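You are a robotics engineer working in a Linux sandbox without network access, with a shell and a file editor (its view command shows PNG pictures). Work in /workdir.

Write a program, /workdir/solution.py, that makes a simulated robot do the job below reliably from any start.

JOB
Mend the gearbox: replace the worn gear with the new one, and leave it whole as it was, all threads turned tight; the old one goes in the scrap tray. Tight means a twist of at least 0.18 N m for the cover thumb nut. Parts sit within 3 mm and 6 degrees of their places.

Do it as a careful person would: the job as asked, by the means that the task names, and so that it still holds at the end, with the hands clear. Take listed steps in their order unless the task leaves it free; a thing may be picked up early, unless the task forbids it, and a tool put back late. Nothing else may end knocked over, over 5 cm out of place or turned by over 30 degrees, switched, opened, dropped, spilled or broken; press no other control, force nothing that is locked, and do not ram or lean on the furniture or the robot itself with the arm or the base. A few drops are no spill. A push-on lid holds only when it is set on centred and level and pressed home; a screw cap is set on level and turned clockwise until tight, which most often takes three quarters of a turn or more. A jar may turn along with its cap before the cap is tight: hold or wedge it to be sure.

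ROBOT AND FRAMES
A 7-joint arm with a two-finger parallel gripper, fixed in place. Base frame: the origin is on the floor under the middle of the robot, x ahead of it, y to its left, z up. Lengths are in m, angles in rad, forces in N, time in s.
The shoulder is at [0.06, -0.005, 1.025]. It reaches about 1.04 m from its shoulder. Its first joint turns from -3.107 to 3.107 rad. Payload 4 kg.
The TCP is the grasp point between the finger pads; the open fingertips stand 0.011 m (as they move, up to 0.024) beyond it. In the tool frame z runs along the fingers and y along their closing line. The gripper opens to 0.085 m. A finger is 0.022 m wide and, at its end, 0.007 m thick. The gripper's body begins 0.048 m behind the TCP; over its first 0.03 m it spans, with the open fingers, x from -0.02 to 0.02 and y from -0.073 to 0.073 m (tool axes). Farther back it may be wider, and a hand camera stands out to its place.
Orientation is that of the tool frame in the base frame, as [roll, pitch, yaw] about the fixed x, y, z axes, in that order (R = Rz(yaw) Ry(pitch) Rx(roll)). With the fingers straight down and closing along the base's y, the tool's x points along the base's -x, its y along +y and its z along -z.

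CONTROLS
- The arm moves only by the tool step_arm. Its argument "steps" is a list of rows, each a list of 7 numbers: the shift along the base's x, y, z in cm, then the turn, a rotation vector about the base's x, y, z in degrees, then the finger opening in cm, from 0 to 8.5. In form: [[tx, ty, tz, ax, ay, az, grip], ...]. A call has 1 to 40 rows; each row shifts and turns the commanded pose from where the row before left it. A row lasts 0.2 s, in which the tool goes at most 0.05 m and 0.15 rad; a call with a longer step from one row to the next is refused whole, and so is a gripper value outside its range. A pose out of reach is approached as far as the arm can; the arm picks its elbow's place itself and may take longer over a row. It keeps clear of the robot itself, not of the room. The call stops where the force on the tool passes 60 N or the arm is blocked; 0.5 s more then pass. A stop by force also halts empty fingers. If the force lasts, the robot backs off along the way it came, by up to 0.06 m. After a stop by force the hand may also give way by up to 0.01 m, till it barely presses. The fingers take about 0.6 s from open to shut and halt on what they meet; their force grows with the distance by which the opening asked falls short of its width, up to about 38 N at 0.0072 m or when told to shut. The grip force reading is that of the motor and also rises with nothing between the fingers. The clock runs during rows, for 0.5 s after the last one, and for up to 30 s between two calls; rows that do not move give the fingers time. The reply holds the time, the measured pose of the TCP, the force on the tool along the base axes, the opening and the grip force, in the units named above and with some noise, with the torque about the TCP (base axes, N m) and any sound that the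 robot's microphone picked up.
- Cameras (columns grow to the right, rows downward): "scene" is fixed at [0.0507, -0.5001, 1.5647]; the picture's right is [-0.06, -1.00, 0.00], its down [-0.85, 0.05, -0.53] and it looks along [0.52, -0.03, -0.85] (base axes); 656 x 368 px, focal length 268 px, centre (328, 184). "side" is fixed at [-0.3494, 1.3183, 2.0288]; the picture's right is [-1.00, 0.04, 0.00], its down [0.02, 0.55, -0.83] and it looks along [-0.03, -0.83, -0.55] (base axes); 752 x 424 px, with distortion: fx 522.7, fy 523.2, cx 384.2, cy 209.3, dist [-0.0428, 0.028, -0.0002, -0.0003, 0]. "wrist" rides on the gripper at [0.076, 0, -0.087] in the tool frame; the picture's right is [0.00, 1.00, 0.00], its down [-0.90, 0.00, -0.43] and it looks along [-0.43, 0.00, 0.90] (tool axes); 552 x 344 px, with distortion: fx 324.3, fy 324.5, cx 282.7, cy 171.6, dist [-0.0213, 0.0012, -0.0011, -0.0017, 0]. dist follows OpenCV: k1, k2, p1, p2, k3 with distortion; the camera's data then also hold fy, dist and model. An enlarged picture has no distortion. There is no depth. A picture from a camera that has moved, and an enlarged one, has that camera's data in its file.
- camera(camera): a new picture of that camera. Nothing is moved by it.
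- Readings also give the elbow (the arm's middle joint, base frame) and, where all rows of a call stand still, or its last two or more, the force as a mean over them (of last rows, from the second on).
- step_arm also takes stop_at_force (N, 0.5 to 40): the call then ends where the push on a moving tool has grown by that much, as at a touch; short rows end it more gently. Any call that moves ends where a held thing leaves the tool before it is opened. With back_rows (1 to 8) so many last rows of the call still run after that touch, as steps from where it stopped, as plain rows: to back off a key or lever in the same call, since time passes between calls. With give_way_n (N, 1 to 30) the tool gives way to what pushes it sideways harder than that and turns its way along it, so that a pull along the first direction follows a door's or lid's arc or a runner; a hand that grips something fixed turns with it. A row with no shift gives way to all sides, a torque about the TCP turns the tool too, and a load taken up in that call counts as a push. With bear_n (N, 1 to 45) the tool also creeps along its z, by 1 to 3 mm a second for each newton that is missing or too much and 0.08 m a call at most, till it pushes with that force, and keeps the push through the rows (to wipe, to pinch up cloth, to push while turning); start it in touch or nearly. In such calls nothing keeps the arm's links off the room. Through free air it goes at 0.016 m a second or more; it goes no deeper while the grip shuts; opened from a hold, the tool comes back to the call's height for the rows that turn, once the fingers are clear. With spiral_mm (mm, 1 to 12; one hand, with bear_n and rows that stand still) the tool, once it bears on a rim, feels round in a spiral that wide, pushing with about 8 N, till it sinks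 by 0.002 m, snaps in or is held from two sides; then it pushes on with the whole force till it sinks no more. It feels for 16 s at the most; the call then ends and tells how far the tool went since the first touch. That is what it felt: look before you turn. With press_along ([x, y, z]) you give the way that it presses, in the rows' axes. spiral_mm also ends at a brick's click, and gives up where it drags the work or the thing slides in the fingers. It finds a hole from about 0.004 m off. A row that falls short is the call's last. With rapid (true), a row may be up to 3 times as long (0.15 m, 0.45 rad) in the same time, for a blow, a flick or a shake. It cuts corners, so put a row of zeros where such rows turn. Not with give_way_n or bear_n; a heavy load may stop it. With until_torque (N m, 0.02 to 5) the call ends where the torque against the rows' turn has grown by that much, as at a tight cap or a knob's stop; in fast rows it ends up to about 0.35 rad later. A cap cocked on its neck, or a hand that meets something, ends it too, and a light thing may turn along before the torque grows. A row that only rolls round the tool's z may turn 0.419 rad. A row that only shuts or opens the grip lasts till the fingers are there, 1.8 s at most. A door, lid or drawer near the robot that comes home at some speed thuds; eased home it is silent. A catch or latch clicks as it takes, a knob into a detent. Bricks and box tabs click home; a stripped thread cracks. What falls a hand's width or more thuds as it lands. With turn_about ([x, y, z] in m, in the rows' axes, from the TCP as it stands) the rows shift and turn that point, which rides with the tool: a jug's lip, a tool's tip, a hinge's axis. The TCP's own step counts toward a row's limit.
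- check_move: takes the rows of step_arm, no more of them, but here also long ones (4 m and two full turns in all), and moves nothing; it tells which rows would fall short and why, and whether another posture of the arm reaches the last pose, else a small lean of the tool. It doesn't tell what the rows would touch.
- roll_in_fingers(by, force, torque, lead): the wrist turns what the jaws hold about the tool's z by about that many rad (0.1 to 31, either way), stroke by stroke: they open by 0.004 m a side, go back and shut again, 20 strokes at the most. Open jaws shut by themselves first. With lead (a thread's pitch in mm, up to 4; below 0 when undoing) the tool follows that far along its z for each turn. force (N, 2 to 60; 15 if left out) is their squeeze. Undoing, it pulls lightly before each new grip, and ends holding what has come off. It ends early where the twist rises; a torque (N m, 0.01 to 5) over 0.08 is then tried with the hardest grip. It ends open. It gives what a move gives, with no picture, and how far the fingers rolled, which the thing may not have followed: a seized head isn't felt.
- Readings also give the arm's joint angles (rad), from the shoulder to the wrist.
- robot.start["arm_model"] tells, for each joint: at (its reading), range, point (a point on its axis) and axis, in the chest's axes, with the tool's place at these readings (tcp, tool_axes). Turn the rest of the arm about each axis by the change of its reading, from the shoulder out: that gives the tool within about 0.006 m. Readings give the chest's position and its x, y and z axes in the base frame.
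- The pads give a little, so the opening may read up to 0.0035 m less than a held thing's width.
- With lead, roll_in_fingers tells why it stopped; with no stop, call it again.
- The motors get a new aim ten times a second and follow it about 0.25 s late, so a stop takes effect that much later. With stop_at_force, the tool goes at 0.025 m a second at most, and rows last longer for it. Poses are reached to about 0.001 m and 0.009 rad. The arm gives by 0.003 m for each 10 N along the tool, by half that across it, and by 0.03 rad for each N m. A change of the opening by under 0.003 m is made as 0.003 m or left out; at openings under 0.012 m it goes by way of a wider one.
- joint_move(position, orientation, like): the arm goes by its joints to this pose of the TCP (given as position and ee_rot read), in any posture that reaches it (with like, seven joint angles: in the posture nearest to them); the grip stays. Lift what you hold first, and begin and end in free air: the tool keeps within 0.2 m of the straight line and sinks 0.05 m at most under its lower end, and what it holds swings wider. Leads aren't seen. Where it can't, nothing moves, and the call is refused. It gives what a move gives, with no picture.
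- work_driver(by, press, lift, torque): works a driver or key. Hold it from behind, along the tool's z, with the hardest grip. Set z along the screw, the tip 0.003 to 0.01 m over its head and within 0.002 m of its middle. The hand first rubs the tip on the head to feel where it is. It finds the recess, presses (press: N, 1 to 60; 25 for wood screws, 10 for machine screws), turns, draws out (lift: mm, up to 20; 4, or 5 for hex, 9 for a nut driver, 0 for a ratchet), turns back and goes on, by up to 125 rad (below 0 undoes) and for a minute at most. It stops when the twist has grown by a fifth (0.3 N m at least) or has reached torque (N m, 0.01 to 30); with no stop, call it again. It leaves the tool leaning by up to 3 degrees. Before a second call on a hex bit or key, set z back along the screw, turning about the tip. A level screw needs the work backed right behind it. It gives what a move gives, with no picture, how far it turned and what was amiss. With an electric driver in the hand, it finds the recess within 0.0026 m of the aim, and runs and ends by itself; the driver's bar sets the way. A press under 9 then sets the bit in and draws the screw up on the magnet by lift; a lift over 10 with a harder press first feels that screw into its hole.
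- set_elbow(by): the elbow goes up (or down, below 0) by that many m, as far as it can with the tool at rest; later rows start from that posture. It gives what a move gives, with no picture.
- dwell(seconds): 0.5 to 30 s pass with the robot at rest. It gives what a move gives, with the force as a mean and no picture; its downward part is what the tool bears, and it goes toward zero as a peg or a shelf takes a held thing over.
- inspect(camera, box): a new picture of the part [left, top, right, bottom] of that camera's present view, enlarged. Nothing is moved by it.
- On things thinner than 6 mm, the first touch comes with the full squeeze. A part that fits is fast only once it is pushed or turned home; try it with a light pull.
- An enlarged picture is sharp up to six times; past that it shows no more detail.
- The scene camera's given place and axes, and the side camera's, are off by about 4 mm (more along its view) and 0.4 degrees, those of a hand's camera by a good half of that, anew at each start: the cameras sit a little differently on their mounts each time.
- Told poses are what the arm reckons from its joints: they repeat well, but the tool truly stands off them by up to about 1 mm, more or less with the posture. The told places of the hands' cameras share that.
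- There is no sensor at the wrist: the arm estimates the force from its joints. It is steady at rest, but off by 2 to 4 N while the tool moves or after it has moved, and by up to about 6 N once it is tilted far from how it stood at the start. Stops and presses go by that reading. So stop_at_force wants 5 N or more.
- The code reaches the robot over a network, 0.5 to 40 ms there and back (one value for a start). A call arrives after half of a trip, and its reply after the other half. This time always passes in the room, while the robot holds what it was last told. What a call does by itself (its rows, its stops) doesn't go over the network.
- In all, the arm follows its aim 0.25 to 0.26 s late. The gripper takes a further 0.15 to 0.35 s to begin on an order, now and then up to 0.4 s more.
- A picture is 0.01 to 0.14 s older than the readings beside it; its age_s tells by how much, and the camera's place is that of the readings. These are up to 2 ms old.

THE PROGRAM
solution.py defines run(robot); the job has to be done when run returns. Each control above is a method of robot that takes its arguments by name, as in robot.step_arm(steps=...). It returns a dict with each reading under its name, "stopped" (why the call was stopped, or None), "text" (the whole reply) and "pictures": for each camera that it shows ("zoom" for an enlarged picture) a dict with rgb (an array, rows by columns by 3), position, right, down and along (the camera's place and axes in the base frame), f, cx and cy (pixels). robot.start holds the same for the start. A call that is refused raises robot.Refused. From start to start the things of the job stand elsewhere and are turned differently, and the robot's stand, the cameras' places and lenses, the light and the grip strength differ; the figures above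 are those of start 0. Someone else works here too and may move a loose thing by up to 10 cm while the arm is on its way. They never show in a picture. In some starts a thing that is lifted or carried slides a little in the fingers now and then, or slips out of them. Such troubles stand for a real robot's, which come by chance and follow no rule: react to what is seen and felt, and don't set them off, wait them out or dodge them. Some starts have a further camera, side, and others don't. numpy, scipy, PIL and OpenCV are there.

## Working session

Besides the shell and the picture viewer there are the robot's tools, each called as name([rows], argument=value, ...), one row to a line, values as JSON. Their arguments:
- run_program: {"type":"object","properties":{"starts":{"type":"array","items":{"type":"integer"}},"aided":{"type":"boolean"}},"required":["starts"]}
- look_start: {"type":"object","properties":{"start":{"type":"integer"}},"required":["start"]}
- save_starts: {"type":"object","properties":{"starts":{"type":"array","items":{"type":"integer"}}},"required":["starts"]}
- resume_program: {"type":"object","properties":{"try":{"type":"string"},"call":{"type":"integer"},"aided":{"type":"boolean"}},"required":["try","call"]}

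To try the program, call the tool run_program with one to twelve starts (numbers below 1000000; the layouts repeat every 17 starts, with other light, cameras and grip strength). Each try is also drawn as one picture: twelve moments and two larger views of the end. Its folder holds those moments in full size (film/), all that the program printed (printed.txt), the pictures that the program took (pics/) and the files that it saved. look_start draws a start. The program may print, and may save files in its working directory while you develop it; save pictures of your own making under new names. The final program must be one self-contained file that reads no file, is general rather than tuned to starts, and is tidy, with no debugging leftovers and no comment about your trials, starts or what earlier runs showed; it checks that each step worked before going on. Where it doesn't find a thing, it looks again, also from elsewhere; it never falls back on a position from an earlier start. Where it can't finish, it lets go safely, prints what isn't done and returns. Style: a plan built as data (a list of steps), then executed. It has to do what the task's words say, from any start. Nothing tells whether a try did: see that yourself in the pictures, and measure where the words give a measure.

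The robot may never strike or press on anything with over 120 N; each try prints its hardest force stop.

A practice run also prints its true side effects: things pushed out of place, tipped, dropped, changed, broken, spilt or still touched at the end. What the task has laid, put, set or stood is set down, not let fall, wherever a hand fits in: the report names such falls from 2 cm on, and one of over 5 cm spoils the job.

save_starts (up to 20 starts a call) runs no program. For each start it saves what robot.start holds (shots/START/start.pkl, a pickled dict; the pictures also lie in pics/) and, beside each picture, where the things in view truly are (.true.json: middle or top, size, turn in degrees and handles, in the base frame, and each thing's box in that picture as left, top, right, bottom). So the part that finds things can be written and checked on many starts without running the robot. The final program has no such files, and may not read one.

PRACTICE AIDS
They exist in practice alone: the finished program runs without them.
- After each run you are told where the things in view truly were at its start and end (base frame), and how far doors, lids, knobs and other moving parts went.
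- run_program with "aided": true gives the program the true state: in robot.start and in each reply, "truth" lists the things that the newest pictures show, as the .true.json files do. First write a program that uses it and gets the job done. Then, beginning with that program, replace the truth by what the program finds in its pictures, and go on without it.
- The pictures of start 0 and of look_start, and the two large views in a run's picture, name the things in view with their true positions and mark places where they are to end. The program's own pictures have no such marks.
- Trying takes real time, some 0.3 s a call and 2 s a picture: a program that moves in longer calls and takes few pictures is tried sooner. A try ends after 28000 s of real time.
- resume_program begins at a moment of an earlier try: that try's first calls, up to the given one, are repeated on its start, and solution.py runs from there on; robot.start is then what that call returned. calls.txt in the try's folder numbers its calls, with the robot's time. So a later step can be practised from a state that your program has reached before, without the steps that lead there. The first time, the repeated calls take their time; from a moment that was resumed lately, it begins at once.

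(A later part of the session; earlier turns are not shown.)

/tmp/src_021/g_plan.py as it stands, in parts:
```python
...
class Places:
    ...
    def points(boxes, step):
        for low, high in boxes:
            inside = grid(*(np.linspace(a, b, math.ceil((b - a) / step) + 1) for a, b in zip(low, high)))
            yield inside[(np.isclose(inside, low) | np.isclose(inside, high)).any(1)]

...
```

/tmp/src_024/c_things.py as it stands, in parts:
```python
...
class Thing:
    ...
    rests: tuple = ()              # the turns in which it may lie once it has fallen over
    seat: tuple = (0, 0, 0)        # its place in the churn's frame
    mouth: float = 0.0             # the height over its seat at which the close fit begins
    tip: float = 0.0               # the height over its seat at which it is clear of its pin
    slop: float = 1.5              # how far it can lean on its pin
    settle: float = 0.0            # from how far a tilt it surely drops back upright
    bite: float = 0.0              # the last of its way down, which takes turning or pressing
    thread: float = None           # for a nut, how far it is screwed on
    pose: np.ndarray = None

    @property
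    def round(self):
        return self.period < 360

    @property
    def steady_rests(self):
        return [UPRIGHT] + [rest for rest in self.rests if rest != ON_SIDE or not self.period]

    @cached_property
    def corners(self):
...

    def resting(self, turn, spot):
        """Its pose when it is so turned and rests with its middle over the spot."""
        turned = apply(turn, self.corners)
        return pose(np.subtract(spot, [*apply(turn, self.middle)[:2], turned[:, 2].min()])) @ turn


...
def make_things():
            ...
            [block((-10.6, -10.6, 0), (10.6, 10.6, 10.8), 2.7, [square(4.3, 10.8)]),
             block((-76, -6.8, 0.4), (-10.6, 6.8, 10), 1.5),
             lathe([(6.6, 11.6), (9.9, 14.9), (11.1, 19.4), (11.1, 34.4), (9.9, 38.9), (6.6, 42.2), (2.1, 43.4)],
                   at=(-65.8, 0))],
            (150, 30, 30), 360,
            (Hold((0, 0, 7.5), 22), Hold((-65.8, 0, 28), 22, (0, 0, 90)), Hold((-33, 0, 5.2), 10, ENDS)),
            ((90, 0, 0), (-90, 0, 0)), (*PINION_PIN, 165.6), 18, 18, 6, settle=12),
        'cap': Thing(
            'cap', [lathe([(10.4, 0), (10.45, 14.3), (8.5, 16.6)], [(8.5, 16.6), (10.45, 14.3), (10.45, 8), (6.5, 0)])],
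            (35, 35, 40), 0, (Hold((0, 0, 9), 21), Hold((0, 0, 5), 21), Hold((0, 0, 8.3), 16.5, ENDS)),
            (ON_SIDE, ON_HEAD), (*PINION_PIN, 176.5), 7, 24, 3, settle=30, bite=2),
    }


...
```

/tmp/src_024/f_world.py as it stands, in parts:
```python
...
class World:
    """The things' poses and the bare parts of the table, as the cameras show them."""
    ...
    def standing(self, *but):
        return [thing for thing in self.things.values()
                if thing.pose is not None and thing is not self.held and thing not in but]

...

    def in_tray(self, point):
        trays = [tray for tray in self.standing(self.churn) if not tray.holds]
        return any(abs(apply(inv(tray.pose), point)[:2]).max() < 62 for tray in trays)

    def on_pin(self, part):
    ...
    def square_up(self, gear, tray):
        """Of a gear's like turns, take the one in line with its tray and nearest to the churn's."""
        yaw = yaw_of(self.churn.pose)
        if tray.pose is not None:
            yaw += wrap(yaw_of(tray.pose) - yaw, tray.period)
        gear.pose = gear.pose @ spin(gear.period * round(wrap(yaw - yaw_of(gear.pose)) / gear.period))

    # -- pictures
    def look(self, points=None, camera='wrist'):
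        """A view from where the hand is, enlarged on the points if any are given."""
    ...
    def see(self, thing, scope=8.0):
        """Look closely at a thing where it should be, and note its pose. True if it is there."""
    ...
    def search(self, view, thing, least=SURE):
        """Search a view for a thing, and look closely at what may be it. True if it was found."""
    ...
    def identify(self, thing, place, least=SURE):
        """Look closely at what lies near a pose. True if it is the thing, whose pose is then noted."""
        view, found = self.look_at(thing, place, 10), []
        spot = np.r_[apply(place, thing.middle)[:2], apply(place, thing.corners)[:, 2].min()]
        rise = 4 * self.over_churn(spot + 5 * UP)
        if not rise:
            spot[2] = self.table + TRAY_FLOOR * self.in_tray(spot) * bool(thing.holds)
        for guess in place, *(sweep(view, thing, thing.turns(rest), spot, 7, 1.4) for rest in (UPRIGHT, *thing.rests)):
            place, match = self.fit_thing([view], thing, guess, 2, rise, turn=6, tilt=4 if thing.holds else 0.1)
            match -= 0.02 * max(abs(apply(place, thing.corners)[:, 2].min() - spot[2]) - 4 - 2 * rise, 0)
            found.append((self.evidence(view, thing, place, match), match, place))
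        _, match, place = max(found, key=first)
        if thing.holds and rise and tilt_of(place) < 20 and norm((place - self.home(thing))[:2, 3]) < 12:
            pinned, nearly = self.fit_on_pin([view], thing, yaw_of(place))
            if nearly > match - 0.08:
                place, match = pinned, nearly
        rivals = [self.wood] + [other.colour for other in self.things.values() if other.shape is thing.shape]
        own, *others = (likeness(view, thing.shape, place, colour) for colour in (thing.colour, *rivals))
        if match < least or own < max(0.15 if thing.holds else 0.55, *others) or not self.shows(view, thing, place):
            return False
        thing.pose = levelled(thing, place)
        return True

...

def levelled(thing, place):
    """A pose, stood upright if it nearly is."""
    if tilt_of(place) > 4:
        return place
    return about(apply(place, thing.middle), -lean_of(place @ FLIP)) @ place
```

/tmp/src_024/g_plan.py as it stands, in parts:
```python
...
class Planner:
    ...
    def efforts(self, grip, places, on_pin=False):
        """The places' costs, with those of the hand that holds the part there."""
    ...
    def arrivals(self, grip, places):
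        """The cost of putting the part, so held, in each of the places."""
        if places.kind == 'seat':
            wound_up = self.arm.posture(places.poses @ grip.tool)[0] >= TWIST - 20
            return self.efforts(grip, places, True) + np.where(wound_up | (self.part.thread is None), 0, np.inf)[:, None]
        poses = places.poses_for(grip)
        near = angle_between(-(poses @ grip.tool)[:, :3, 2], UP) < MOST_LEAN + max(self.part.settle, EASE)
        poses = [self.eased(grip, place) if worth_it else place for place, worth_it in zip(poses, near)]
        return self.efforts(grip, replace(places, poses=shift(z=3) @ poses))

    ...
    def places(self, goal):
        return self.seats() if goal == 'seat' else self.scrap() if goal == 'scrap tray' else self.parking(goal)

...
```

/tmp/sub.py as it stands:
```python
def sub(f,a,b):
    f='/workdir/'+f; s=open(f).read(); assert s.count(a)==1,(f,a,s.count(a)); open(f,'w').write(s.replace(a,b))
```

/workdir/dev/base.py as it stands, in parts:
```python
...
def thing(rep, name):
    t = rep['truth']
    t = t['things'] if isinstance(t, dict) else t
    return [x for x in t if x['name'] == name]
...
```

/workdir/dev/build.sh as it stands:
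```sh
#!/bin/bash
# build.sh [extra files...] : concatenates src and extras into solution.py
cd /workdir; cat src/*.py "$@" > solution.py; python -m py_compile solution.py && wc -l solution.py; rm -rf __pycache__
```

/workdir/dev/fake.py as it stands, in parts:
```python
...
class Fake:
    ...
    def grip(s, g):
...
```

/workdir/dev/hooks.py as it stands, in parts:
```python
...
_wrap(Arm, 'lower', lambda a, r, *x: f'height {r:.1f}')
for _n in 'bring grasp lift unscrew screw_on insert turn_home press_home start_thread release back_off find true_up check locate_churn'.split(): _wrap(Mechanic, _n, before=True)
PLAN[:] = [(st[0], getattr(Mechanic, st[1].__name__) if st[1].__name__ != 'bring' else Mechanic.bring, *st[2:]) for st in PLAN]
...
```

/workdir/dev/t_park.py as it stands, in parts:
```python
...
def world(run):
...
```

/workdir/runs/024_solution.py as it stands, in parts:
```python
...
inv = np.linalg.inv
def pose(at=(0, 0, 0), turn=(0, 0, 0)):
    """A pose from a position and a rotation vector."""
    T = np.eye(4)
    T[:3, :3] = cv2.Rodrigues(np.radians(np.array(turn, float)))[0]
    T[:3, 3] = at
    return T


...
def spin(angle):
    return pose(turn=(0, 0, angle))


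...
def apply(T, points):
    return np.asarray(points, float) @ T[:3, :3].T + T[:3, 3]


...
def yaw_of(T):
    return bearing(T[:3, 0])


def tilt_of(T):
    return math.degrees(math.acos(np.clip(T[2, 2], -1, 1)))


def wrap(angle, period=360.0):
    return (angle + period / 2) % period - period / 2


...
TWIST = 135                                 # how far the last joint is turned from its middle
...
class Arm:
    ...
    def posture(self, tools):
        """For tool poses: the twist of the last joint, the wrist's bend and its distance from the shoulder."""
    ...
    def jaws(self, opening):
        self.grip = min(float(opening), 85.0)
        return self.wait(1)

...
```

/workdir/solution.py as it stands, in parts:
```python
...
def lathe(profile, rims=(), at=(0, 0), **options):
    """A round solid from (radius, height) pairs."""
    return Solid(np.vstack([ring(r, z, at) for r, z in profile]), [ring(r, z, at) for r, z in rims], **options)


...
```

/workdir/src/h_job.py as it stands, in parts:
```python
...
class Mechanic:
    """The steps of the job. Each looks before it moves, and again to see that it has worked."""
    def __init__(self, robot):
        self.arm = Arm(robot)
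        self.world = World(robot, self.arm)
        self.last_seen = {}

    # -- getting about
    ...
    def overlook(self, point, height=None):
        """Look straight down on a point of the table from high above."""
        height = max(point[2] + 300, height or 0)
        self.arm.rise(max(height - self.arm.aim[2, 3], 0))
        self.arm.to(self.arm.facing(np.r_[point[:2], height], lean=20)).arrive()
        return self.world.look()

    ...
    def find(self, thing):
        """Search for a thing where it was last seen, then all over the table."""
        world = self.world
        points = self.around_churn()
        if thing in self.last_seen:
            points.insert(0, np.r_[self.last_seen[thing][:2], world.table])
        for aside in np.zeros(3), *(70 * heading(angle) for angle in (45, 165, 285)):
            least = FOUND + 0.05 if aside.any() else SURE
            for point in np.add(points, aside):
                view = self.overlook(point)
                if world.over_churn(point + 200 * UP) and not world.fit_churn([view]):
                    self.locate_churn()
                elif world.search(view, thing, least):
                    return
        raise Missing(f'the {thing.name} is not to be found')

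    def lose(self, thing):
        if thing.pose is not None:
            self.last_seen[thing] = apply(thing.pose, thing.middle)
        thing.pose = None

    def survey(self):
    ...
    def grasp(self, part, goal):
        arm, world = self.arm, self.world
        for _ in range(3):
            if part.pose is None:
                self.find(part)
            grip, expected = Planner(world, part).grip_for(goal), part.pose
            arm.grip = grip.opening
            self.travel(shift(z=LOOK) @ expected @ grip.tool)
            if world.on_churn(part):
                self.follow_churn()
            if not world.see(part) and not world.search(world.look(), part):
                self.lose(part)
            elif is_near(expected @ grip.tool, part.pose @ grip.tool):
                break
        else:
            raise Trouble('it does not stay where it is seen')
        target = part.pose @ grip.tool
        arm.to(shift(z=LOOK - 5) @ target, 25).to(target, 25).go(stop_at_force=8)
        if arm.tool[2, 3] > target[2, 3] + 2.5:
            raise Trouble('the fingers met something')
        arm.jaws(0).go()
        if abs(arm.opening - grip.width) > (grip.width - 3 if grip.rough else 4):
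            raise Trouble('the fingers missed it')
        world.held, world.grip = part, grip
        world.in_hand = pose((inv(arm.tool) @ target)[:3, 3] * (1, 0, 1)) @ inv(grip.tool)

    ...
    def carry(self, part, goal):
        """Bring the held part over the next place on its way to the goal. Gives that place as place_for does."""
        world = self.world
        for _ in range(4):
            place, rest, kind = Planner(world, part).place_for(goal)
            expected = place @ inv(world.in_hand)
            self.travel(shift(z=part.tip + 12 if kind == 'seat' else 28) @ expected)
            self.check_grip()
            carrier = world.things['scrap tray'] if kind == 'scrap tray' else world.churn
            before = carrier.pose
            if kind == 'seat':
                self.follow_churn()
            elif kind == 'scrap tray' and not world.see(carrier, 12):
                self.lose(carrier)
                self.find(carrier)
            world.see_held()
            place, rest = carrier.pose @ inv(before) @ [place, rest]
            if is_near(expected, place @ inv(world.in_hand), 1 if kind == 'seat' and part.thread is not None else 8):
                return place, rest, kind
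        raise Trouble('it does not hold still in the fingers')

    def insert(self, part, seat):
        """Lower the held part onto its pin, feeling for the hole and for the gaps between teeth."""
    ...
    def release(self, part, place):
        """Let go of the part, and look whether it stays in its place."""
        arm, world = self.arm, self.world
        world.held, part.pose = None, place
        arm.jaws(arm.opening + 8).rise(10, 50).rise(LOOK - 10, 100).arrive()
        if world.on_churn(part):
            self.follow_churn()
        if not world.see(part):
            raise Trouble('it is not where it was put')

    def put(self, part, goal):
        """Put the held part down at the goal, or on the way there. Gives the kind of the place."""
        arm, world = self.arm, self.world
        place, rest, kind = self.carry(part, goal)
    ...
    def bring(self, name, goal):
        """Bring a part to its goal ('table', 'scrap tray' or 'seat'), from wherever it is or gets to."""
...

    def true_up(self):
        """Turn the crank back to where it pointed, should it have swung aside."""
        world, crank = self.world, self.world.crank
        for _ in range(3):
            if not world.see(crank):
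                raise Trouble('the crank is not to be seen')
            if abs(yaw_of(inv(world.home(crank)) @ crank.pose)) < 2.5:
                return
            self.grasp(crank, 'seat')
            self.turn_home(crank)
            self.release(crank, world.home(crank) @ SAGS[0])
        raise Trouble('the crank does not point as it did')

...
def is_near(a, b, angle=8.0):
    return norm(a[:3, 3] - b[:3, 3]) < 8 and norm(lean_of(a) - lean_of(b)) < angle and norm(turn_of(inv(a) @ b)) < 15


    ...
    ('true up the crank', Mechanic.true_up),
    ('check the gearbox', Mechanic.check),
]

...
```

```bash
cd /workdir; cat /tmp/sub.py; cat > /tmp/e1.py <<'EOF'
import sys; sys.path.insert(0,'/tmp')
from sub import sub
sub('c_things.py', """    pose: np.ndarray = None

""", """    pose: np.ndarray = None
    last_pose: np.ndarray = None   # where it was before it was lost

""")
sub('c_things.py', '''    def resting(self, turn, spot):''', '''    def lose(self):
        if self.pose is not None:
            self.last_pose, self.pose = self.pose, None

    def turned_like(self, place, yaw):
        """Of the poses that look the same as an upright one, that which is turned nearest to a yaw."""
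        if not self.period or tilt_of(place) > 20:
            return place
        return place @ spin(self.period * round(wrap(yaw - yaw_of(place)) / self.period))

    def resting(self, turn, spot):''')
sub('f_world.py', """        gear.pose = gear.pose @ spin(gear.period * round(wrap(yaw - yaw_of(gear.pose)) / gear.period))
""", """        gear.pose = gear.turned_like(gear.pose, yaw)
""")
sub('f_world.py', """        thing.pose = levelled(thing, place)
        return True""", """        if thing.last_pose is not None:
            place = thing.turned_like(place, yaw_of(thing.last_pose))
        thing.pose = levelled(thing, place)
        return True""")
sub('f_world.py', """    def in_tray(self, point):
        trays = [tray for tray in self.standing(self.churn) if not tray.holds]
        return any(abs(apply(inv(tray.pose), point)[:2]).max() < 62 for tray in trays)
""", """    def in_tray(self, point):
        return any(is_within(tray, point, 62) for tray in self.standing(self.churn) if not tray.holds)
""")
sub('f_world.py', '''def levelled(thing, place):''', '''def is_within(tray, point, half):
    """Whether a point is over the middle of a tray, give or take so much along its sides."""
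    return abs(apply(inv(tray.pose), point)[:2]).max() < half


def levelled(thing, place):''')
sub('h_job.py', """        self.world = World(robot, self.arm)
        self.last_seen = {}
""", """        self.world = World(robot, self.arm)
""")
sub('h_job.py', """        if thing in self.last_seen:
            points.insert(0, np.r_[self.last_seen[thing][:2], world.table])
""", """        if thing.last_pose is not None:
            points.insert(0, np.r_[apply(thing.last_pose, thing.middle)[:2], world.table])
""")
sub('h_job.py', '''    def lose(self, thing):
        if thing.pose is not None:
            self.last_seen[thing] = apply(thing.pose, thing.middle)
        thing.pose = None
''', '''    def confirm(self, thing):
        """Look at a thing from where the hand is, and search for it if it is not where it should be."""
        if not self.world.see(thing, 12):
            thing.lose()
            self.find(thing)
''')
sub('h_job.py', """            if not world.see(part) and not world.search(world.look(), part):
                self.lose(part)
            elif is_near(expected @ grip.tool, part.pose @ grip.tool):
                break
""", """            if not world.see(part):
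                part.lose()
                world.search(world.look(), part)
            if part.pose is not None and is_near(expected @ grip.tool, part.pose @ grip.tool):
                break
""")
sub('h_job.py', """            elif kind == 'scrap tray' and not world.see(carrier, 12):
                self.lose(carrier)
                self.find(carrier)
""", """            elif kind == 'scrap tray':
                self.confirm(carrier)
""")
sub('h_job.py', """        self.lose(part)
        arm.jaws(max""", """        part.lose()
        arm.jaws(max""")
sub('h_job.py', '''    def true_up(self):''', '''    def check_scrap(self):
        """Look whether the worn gear still lies in the scrap tray, and lay it there again if it does not."""
        tray, gear = self.world.things['scrap tray'], self.world.things['worn gear']
        self.overlook(tray.pose[:3, 3])
        self.confirm(tray)
        self.confirm(gear)
        if not is_within(tray, apply(gear.pose, gear.middle), 45):
            self.bring('worn gear', 'scrap tray')

    def true_up(self):''')
sub('h_job.py', """    ('check the gearbox', Mechanic.check),
""", """    ('check the scrap tray', Mechanic.check_scrap),
    ('check the gearbox', Mechanic.check),
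""")
sub('g_plan.py', """            wound_up = self.arm.posture(places.poses @ grip.tool)[0] >= TWIST - 20
            return self.efforts(grip, places, True) + np.where(wound_up | (self.part.thread is None), 0, np.inf)[:, None]
""", """            ready = (self.arm.posture(places.poses @ grip.tool)[0] >= TWIST - 20) | (self.part.thread is None)
            return np.where(ready[:, None], self.efforts(grip, places, True), np.inf)
""")
EOF
python /tmp/e1.py; grep -n "last_seen\|\.lose(" -r src dev/*.py; cat src/d_vision.py
```

```text
def sub(f,a,b):
    f='/workdir/'+f; s=open(f).read(); assert s.count(a)==1,(f,a,s.count(a)); open(f,'w').write(s.replace(a,b))
src/h_job.py:14:        self.last_seen = {}
src/h_job.py:75:        if thing in self.last_seen:
src/h_job.py:76:            points.insert(0, np.r_[self.last_seen[thing][:2], world.table])
src/h_job.py:89:            self.last_seen[thing] = apply(thing.pose, thing.middle)
src/h_job.py:132:                self.lose(part)
src/h_job.py:234:                self.lose(carrier)
src/h_job.py:327:        self.lose(part)
# ---------------------------------------------------------------- fitting shapes to pictures

EDGE_CONTRAST = 0.04
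DIRECTIONS = 8


def tone_of(rgb):
    return np.log(np.asarray(rgb, np.float32) + 25)


def hue_of(tone):
    """Red and blue against green, which shade and shine change but little."""
    return tone[..., ::2] - tone[..., 1:2]


def edge_strength(slope):
    return slope ** 2 / (slope ** 2 + EDGE_CONTRAST ** 2)


def camera_of(picture):
    T = pose(1000 * np.asarray(picture['position']))
    T[:3, :3] = Rotation.from_matrix(np.transpose([picture['right'], picture['down'], picture['along']])).as_matrix()
    return T


class View:
    """A picture without distortion, with its camera's pose and the (shape, pose) bodies of the hand in it."""

    def __init__(self, picture, camera, hand=(), longest_f=np.inf):
        self.camera, self.hand, self.f = camera, hand, min(float(picture['f']), longest_f)
        shrink = self.f / picture['f']
        rgb = cv2.resize(picture['rgb'].astype(np.float32), None, fx=shrink, fy=shrink, interpolation=cv2.INTER_AREA)
        self.centre = shrink * np.array([picture['cx'], picture['cy']]) - 0.5
        self.size = np.array(rgb.shape[1::-1])
        self.rgb = cv2.GaussianBlur(rgb, (0, 0), 0.9)
        self.tone = tone_of(self.rgb)
        self.ridge_maps = {}

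    def pixels(self, points):
        """Where points of the camera's own frame show."""
        return self.centre + self.f * points[..., :2] / np.maximum(points[..., 2:], 1.0)

    def project(self, points):
        return self.pixels(apply(inv(self.camera), points))

    def rays(self, pixels):
        return np.c_[(pixels - self.centre) / self.f, np.ones(len(pixels))] @ self.camera[:3, :3].T

    def normals(self, points, directions):
        along = self.project(points + 0.1 * directions) - self.project(points)
        return along[:, ::-1] * (1, -1) / (np.linalg.norm(along, axis=1, keepdims=True) + 1e-9)

    def scale(self, point):
        """Pixels per mm at a point."""
        return self.f / max(norm(point - self.camera[:3, 3]), 50)

    def shows(self, pixels, border=3):
        return ((pixels >= border) & (pixels < self.size - 1 - border)).all(-1)

    def colours(self, pixels):
        pixels = np.asarray(pixels, np.float32)
        return cv2.remap(self.rgb, pixels[..., 0], pixels[..., 1], cv2.INTER_LINEAR, borderMode=cv2.BORDER_REPLICATE)

    def tones(self, pixels):
        return tone_of(self.colours(pixels))

    def hidden(self, points, bodies, margin=0.8):
        """Which points lie behind the hand or behind one of the (shape, pose) bodies."""
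        hidden = np.zeros(len(points), bool)
        for shape, place in [*self.hand, *bodies]:
            back = inv(place)
            local, eye = apply(back, points), apply(back, self.camera[:3, 3])
            for solid in shape:
                if not solid.clear:
                    hidden |= solid.hides(local, eye, margin)
        return hidden

    def ridges(self, tolerance):
        """For each direction of the normal, a map of how strong an edge lies within so many pixels."""
        if tolerance not in self.ridge_maps:
            dx, dy = (cv2.Sobel(self.tone, cv2.CV_32F, *order, scale=1 / 8) for order in ((1, 0), (0, 1)))
            xx, xy, yy = (dx * dx).sum(2), (dx * dy).sum(2), (dy * dy).sum(2)
            slope, angle = np.sqrt(xx + yy), 0.5 * np.arctan2(2 * xy, xx - yy)
            v, u = np.indices(slope.shape, np.float32)
            beside = [cv2.remap(slope, u + side * np.cos(angle), v + side * np.sin(angle), cv2.INTER_LINEAR)
                      for side in (-1, 1)]
            strength = edge_strength(slope) * (slope >= np.maximum(*beside))
            disc = cv2.getStructuringElement(cv2.MORPH_ELLIPSE, (2 * tolerance + 1,) * 2)
            maps = np.array([cv2.GaussianBlur(cv2.dilate(strength * np.cos(angle - k * np.pi / DIRECTIONS) ** 8, disc),
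                                              (0, 0), 0.6 * tolerance) for k in range(DIRECTIONS)])
            maps -= 0.4 * np.roll(maps, DIRECTIONS // 2, 0)
            maps[:, [0, -1]] = maps[:, :, [0, -1]] = 0
            self.ridge_maps[tolerance] = maps
        return self.ridge_maps[tolerance]


def trace(line, step):
    """Evenly spaced points along a closed line, with its direction at each."""
    sides = np.roll(line, -1, 0) - line
    lengths = np.linalg.norm(sides, axis=1)
    ends = np.cumsum(lengths)
    along = np.arange(step / 2, ends[-1], step)
    k = np.searchsorted(ends, along)
    directions = sides[k] / lengths[k, None]
    return line[k] + directions * (along - ends[k] + lengths[k])[:, None], directions


def edges(view, shape, place, others=(), spacing=4.0, hand=True):
    """The points on a shape's edges that a view should show, with the edges' directions, in the shape's frame."""
    seen = inv(view.camera) @ place
    lines = [rim for solid in shape for rim in solid.rims]
    for solid in shape:
        if solid.outline:
            flat = view.pixels(apply(seen, solid.corners)).astype(np.float32)
            lines.append(solid.corners[cv2.convexHull(flat, returnPoints=False)[:, 0]])
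    step = spacing / view.scale(apply(place, shape[0].middle))
    points, directions = (np.vstack(column) for column in zip(*(trace(line, step) for line in lines)))
    keep, eye = view.shows(view.pixels(apply(seen, points))), inv(seen)[:3, 3]
    for solid in shape:
        if not solid.clear:
            keep[keep] = ~solid.hides(points[keep], eye, -0.1)
    if hand:
        keep[keep] = ~view.hidden(apply(place, points[keep]), others)
    points, directions = points[keep], directions[keep]
    apart = np.sort(np.unique(view.pixels(apply(seen, points)) // (0.8 * spacing) @ (1, 1e4), return_index=True)[1])
    return points[apart], directions[apart]


def support(view, points, directions, shifts, step):
    """How well the picture bears out edge points when they are moved by each of the shifts, which lie a step apart."""
    if not len(points):
        return np.zeros(len(shifts))
    maps = view.ridges(max(1, round(0.45 * step * view.scale(points.mean(0)))))
    normals = view.normals(points, directions)
    layer = np.round(np.arctan2(normals[:, 1], normals[:, 0]) * DIRECTIONS / np.pi).astype(int) % DIRECTIONS
    moved = apply(inv(view.camera), points) + (shifts @ view.camera[:3, :3])[:, None]
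    pixels = np.clip(view.pixels(moved) + 0.5, 0, view.size - 1).astype(int)
    return maps[layer, pixels[..., 1], pixels[..., 0]].mean(1)


def nearest_edges(view, pixels, normals, reach):
    """For each pixel the distance along its normal to the likeliest edge, and that edge's strength (0 to 1)."""
    offsets = np.arange(-math.ceil(2 * reach) - 2, math.ceil(2 * reach) + 2.1, 0.5)
    line = pixels[:, None] + offsets[:, None] * normals[:, None]
    aside = 1.2 * (normals[:, ::-1] * (1, -1))[:, None]
    colours = sum(view.colours(line + side * aside) for side in (-1, 0, 1)) / 3
    slope = np.linalg.norm((colours[:, 2:] - colours[:, :-2]) / (colours.mean(1, keepdims=True) + 25), axis=2)
    before, here, after = slope[:, :-2], slope[:, 1:-1], slope[:, 2:]
    offsets = offsets[2:-2] + 0.25 * np.clip((after - before) / (2 * here - before - after + 1e-9), -1, 1)
    strength = edge_strength(here) * ((here >= before) & (here > after))
    best = (strength * np.exp(-0.5 * (offsets / reach) ** 2)).argmax(1)
    rows = np.arange(len(pixels))
    return offsets[rows, best], strength[rows, best]


def refine(sightings, start, spread, reaches=(4, 3, 2, 1.5, 1.5, 1.5)):
    """Adjust the numbers x, from a start, until the shapes lie on the edges.

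    sightings(x) lists (view, shape, pose, bodies in the way); spread tells how far from zero each number
    is expected. Gives x and the match: the share of the shapes' edges that the pictures bear out.
    """
    x, spread = np.array(start, float), np.array(spread, float)
    match, samples = 0.0, []

    def pixels(x):
        return [view.project(apply(place, points)) for (view, _, place, _), (points, _) in zip(sightings(x), samples)]

    for turn, reach in enumerate(reaches):
        if turn % 3 == 0:
            samples = [edges(*sighting) for sighting in sightings(x)]
        if sum(len(points) for points, _ in samples) < 12:
            return x, 0.0
        now, found = pixels(x), []
        for (view, _, place, _), (points, directions), seen in zip(sightings(x), samples, now):
            if len(points):
                normals = view.normals(apply(place, points), directions @ place[:3, :3].T)
                found.append((normals, *nearest_edges(view, seen, normals, reach)))
        normals, gap, strength = (np.concatenate(column) for column in zip(*found))
        slopes = np.stack([((np.vstack(pixels(x + 0.01 * unit)) - np.vstack(now)) * normals).sum(1) / 0.01
                           for unit in np.eye(len(x))], 1)
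        change = np.zeros(len(x))
        for _ in range(4):
            weight = 0.2 * strength / (1 + ((gap - slopes @ change) / (0.6 * reach)) ** 2) ** 2
            change = np.linalg.solve(slopes.T @ (slopes * weight[:, None]) + np.diag(spread ** -2),
                                     slopes.T @ (weight * gap) - x / spread ** 2)
        x = x + change
        match = float(np.mean(strength * np.exp(-0.5 * ((gap - slopes @ change) / 1.2) ** 2)))
    return x, match


def fit(views, bodies, frame, scope, spread, others=(), step=1.0):
    """The small motion after which (shape, pose) bodies best fit the views, and the match.

    Scope (how far to search) and spread (how far off to expect them) each hold three shifts and three
    turns along the axes of the frame.
    """
    def motion(x):
        return frame @ pose(x[:3], x[3:]) @ inv(frame)

    def sightings(x):
        moved = [(shape, motion(x) @ place) for shape, place in bodies]
        return [(view, *body, [*others, *moved[:k], *moved[k + 1:]]) for view in views for k, body in enumerate(moved)]

    local = np.vstack([apply(inv(frame) @ place, corners_of(shape)) for shape, place in bodies])
    levers = [np.linalg.norm(np.delete(local, axis, 1), axis=1).max() for axis in range(3)]
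    steps = np.array([step] * 3 + [math.degrees(1.3 * step / lever) for lever in levers])
    axes = [size * np.arange(-round(far / size), round(far / size) + 1) for far, size in zip(scope, steps)]
    shifts, turns = grid(*axes[:3]), grid(*axes[3:])
    scores = np.zeros((len(turns), len(shifts)))
    for view, shape, place, in_the_way in sightings(np.zeros(6)):
        points, along = edges(view, shape, place, in_the_way)
        some = slice(None, None, 1 + len(points) // 120)
        for row, turn in zip(scores, turns):
            turned = motion([0, 0, 0, *turn]) @ place
            row += len(points) * support(view, apply(turned, points[some]), along[some] @ turned[:3, :3].T,
                                         shifts @ frame[:3, :3].T, step)
    trials = np.c_[np.tile(shifts, (len(turns), 1)), np.repeat(turns, len(shifts), 0)]
    scores, top, starts = scores.ravel(), abs(scores.max()), []
    while len(starts) < 3 and (not starts or scores.max() > 0.85 * top):
        starts.append(trials[scores.argmax()])
        scores[(np.abs(trials - starts[-1]) < 1.5 * steps).all(1)] = -np.inf
    if all(abs(start / steps).max() > 0.5 for start in starts):
        starts.append(np.zeros(6))
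    x, match = max((refine(sightings, start, spread) for start in starts),
                   key=lambda result: result[1] - 0.01 * min(norm(result[0] / spread) ** 2, 6))
    return motion(x), match


def sweep(view, thing, turns, spot, scope, step):
    """The likeliest pose of a thing that rests, in one of the turns, within scope of a spot."""
    across = step * np.arange(-round(scope / step), round(scope / step) + 1)
    shifts, found = grid(across, across, [0.0]), []
    spacing = max(3.0, 0.1 * thing.radius * view.scale(spot))
    for turn in turns:
        place = thing.resting(turn, spot)
        points, along = edges(view, thing.shape, place, spacing=spacing, hand=False)
        scores = support(view, apply(place, points), along @ place[:3, :3].T, shifts, step)
        found.append((scores.max(), pose(shifts[scores.argmax()]) @ place))
    return max(found, key=first)[1]


def colour_match(tones, colour):
    """How near (0 to 1) tones come to a colour."""
    own = tone_of(colour)
    return np.exp(-0.5 * ((np.linalg.norm(hue_of(tones) - hue_of(own), axis=-1) / 0.3) ** 2
                          + ((tones - own).mean(-1) / 0.8) ** 2))


def likeness(view, shape, place, colour):
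    """How near (0 to 1) what shows of a shape comes to a colour."""
    points = apply(place, [0.6 * corner + 0.4 * solid.middle for solid in shape if not solid.clear
                           for corner in solid.corners[::1 + len(solid.corners) // 24]])
    pixels = view.project(points)[view.shows(view.project(points)) & ~view.hidden(points, ())]
    return float(np.percentile(colour_match(view.tones(pixels[None]), colour), 65)) if len(pixels) else 0.0


def promise(view, thing, known, size):
    """For each pixel, how likely it is to show a thing of that size: by its colour and by unexplained edges all round."""
    unexplained = np.ones(view.size[::-1], np.float32)
    for body in known:
        for pixel in view.project(apply(body[1], edges(view, *body, [b for b in known if b is not body], 3)[0])):
            cv2.circle(unexplained, pixel.round().astype(int).tolist(), 2, 0, -1)
    for shape, place in view.hand:
        for solid in shape:
            outline = cv2.convexHull(view.project(apply(place, solid.corners)).astype(np.int32))
            cv2.fillConvexPoly(unexplained, outline, 0)
            cv2.polylines(unexplained, [outline], True, 0, 9)
    busy = np.array([cv2.GaussianBlur(ridge.clip(0) * unexplained, (0, 0), 0.3 * size) for ridge in view.ridges(1)])
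    all_round = np.minimum(busy, np.roll(busy, DIRECTIONS // 2, 0)).mean(0)
    colour = cv2.GaussianBlur(colour_match(view.tone, thing.colour) * unexplained, (0, 0), 0.15 * size)
    return np.sqrt(all_round) * (0.15 + colour)


def blue_discs(view):
    """Where the churn's blue lid may lie: for each large blue patch, the middle of a level disc of the lid's size."""
    hue = hue_of(view.tone)
    found = []
    for blueness in 0.3, 0.15, 0.0:
        mask = ((hue[..., 1] - hue[..., 0] > blueness) & (hue[..., 0] < blueness / -4)).astype(np.uint8)
        mask = cv2.morphologyEx(mask, cv2.MORPH_CLOSE, np.ones((5, 5), np.uint8))
        patches = cv2.findContours(mask, cv2.RETR_EXTERNAL, cv2.CHAIN_APPROX_SIMPLE)[0]
        for patch in sorted(patches, key=cv2.contourArea)[-4:]:
            rays = view.rays(patch[:, 0].astype(float))
            if cv2.contourArea(patch) > 300 and rays[:, 2].max() < -0.2:
                (x, y), radius = cv2.minEnclosingCircle((1000 * rays[:, :2] / -rays[:, 2:]).astype(np.float32))
                found.append(view.camera[:3, 3] + np.array([x, y, -1000]) * LID_RADIUS / radius)
    return found

Traceback (most recent call last):
  File "/tmp/e1.py", line 3, in <module>
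    sub('c_things.py', """    pose: np.ndarray = None
    ~~~^^^^^^^^^^^^^^^^^^^^^^^^^^^^^^^^^^^^^^^^^^^^^^
  File "/tmp/sub.py", line 2, in sub
    f='/workdir/'+f; s=open(f).read(); assert s.count(a)==1,(f,a,s.count(a)); open(f,'w').write(s.replace(a,b))
                       ~~~~^^^
FileNotFoundError: [Errno 2] No such file or directory: '/workdir/c_things.py'
```

```bash
cd /workdir; sed -i "s/sub('\([a-h]_\)/sub('src\/\1/" /tmp/e1.py; cat >> /tmp/e1.py <<'EOF'
sub('src/d_vision.py', '''"""For each pixel, how likely it is to show a thing of that size: by its colour and by unexplained edges all round."""''',
 '''"""For each pixel, how likely it shows a thing of that size: by its colour and by unexplained edges all round."""''')
sub('src/c_things.py', """            'cap', [lathe([(10.4, 0), (10.45, 14.3), (8.5, 16.6)], [(8.5, 16.6), (10.45, 14.3), (10.45, 8), (6.5, 0)])],
""", """            'cap',
            [lathe([(10.4, 0), (10.45, 14.3), (8.5, 16.6)], [(8.5, 16.6), (10.45, 14.3), (10.45, 8), (6.5, 0)])],
""")
EOF
python /tmp/e1.py; awk 'length>120{print FILENAME": "FNR": "length}' src/*.py; sed -i 's/ true_up check locate_churn/ true_up check_scrap check locate_churn/' dev/hooks.py; dev/build.sh; python -m pyflakes solution.py 2>&1 | head; sed -n 1,60p dev/fake.py
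```

```text
1947 solution.py
python3.13: No module named pyflakes
from lib import *
SRC = sorted(f[:-3] for f in os.listdir('/workdir/src') if f.endswith('.py'))
G = load_src(*SRC); globals().update(G)
from scipy.spatial import ConvexHull
_tri = {}
def faces(solid):
    if id(solid) not in _tri:
        out = []
        for pl in solid.planes:
            c = solid.corners[abs(solid.corners @ pl[:3] + pl[3]) < 0.03]
            if len(c) >= 3: out.append((pl, c))
        _tri[id(solid)] = out
    return _tri[id(solid)]
def render(cam, f, cx, cy, size, items, C):
    k = 2; W, H = size[0]*k, size[1]*k
    im = np.full((H, W, 3), 150, np.uint8); back = inv(cam)
    def px(P):
        p = apply(back, P); z = np.maximum(p[:, 2:], 5)
        return np.round(np.clip(((cx, cy) + f*p[:, :2]/z)*k - 0.5, -2e4, 2e4)*16).astype(np.int32)
    def poly(P, col, convex=True):
        q = px(P)
        cv2.fillPoly(im, [cv2.convexHull(q) if convex else q], [int(c) for c in np.clip(col, 0, 255)], cv2.LINE_8, 4)
    for x in range(-490, 490, 70):
        for y in range(-190, 400, 59):
            P = apply(C, grid((x, x+70.5), (y, y+59.5), [0.0]))
            if apply(back, P)[:, 2].min() > 10: poly(P, (170, 110, 60))
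    P = apply(C, [(-210, 185, 0), (210, 185, 0), (210, 260, 270), (-210, 260, 270)])
    if apply(back, P)[:, 2].min() > 10: poly(P, (230, 230, 230))
    L = []
    for shape, place, col in items:
        for i, s in enumerate(shape):
            P = apply(place, s.corners)
            if apply(back, P)[:, 2].max() > 5: L.append((P[:, 2].max() + 0.3*P[:, 2].min() - 1000*(s.radius > 85 and not s.clear), s, place, np.array(col)*(1 - 0.12*(i % 3))))
    for _, s, place, col in sorted(L, key=lambda t: t[0]):
        eye = apply(inv(place), cam[:3, 3])
        if s.clear:
            old = im.copy(); poly(apply(place, s.corners), col*0.5 + 130); im[:] = (0.65*old + 0.35*im).astype(np.uint8)
            for r in s.rims: cv2.polylines(im, [px(apply(place, r))], True, (70, 90, 110), 2, cv2.LINE_8, 4)
            continue
        if not s.outline and len(s.rims) == 2 and len(s.rims[0]) > 40:
            a, b = sorted(s.rims, key=lambda r: -norm(r.mean(0) - eye))
            for t in np.linspace(0, 1, 9): poly(apply(place, a + t*(b - a)), col*(0.55 if t < 1 else 1), False)
            continue
        for pl, c in faces(s):
            if pl[:3] @ eye + pl[3] > 0: poly(apply(place, c), col*(0.5 + 0.5*abs(pl[2])) + 40*abs(pl[2])*(max(col) < 60))
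        for r in s.rims:
            if np.ptp(r[:, 0]) > 1 and norm(r - r.mean(0))/len(r)**.5 < 9 and not s.hides(r, eye, -0.1).any() and np.ptp(r[:,0]) < 0.7*np.ptp(s.corners[:,0]): poly(apply(place, r), col*0.3)
    im = cv2.resize(im, size, interpolation=cv2.INTER_AREA)
    return np.clip(im + np.random.normal(0, 2, im.shape), 0, 255).astype(np.uint8)
class Fake:
    class Refused(Exception): pass
    def __init__(s, n, drops={}, moves={}, seed=0):
        s.start = pickle.load(open(f'/workdir/shots/{n}/start.pkl', 'rb')); s.rng = np.random.default_rng(seed)
        T = {}
        for f in glob.glob(f'/workdir/shots/{n}/pics/*.true.json'):
            t = json.load(open(f)); T.update({x['name']: x for x in (t['things'] if isinstance(t, dict) else t)})
        s.t = make_things(); at = lambda x, z=748: upright([*np.array(x.get('centre', x.get('top'))[:2])*1000, z], x.get('yaw', -135))
        s.C = s.t['churn'].pose = at(T['ice cream churn'])
        for p in s.t.values():
            if p.holds: p.pose = s.C @ pose(p.seat)
```

```bash
cd /workdir; export OMP_NUM_THREADS=1 OPENBLAS_NUM_THREADS=1; timeout 560 python -u dev/fake.py 5 2>&1 | tail -12 | cut -c1-200; dev/build.sh; cp solution.py runs/025_solution.py; grep -c "DEV HOOKS" solution.py
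```

```text
clock 655 compute 36 calls 330 pics 108
   new gear [ 0.05 -0.02 -0.  ] [ 0.  0. -0.] None
   worn gear [ 0.01 -0.16  4.13] [  0.    0.  -26.1] None
   green gear [ 0.1 -0.  -0. ] [ 0.   -0.   -0.02] None
   pinion [-0.11 -0.2  -0.  ] [-0.  -0.   0.1] None
   cover [ 0.06 -0.06  0.  ] [-0.    0.    0.03] None
   left nut [0.04 0.1  0.  ] [  0.     0.   -75.18] 1760
   front nut [ 0.03 -0.24  0.  ] [   0.      0.   -128.75] 1760
   collar [-0.2  -0.43 -0.  ] [-0.    0.   -0.09] None
   crank [-0.28 -0.82 -0.16] [ 0.   -3.    0.19] None
   cap [-0.03 -0.16 -0.  ] [-0.    0.   -0.09] None
peak MB 198
1947 solution.py
0
```

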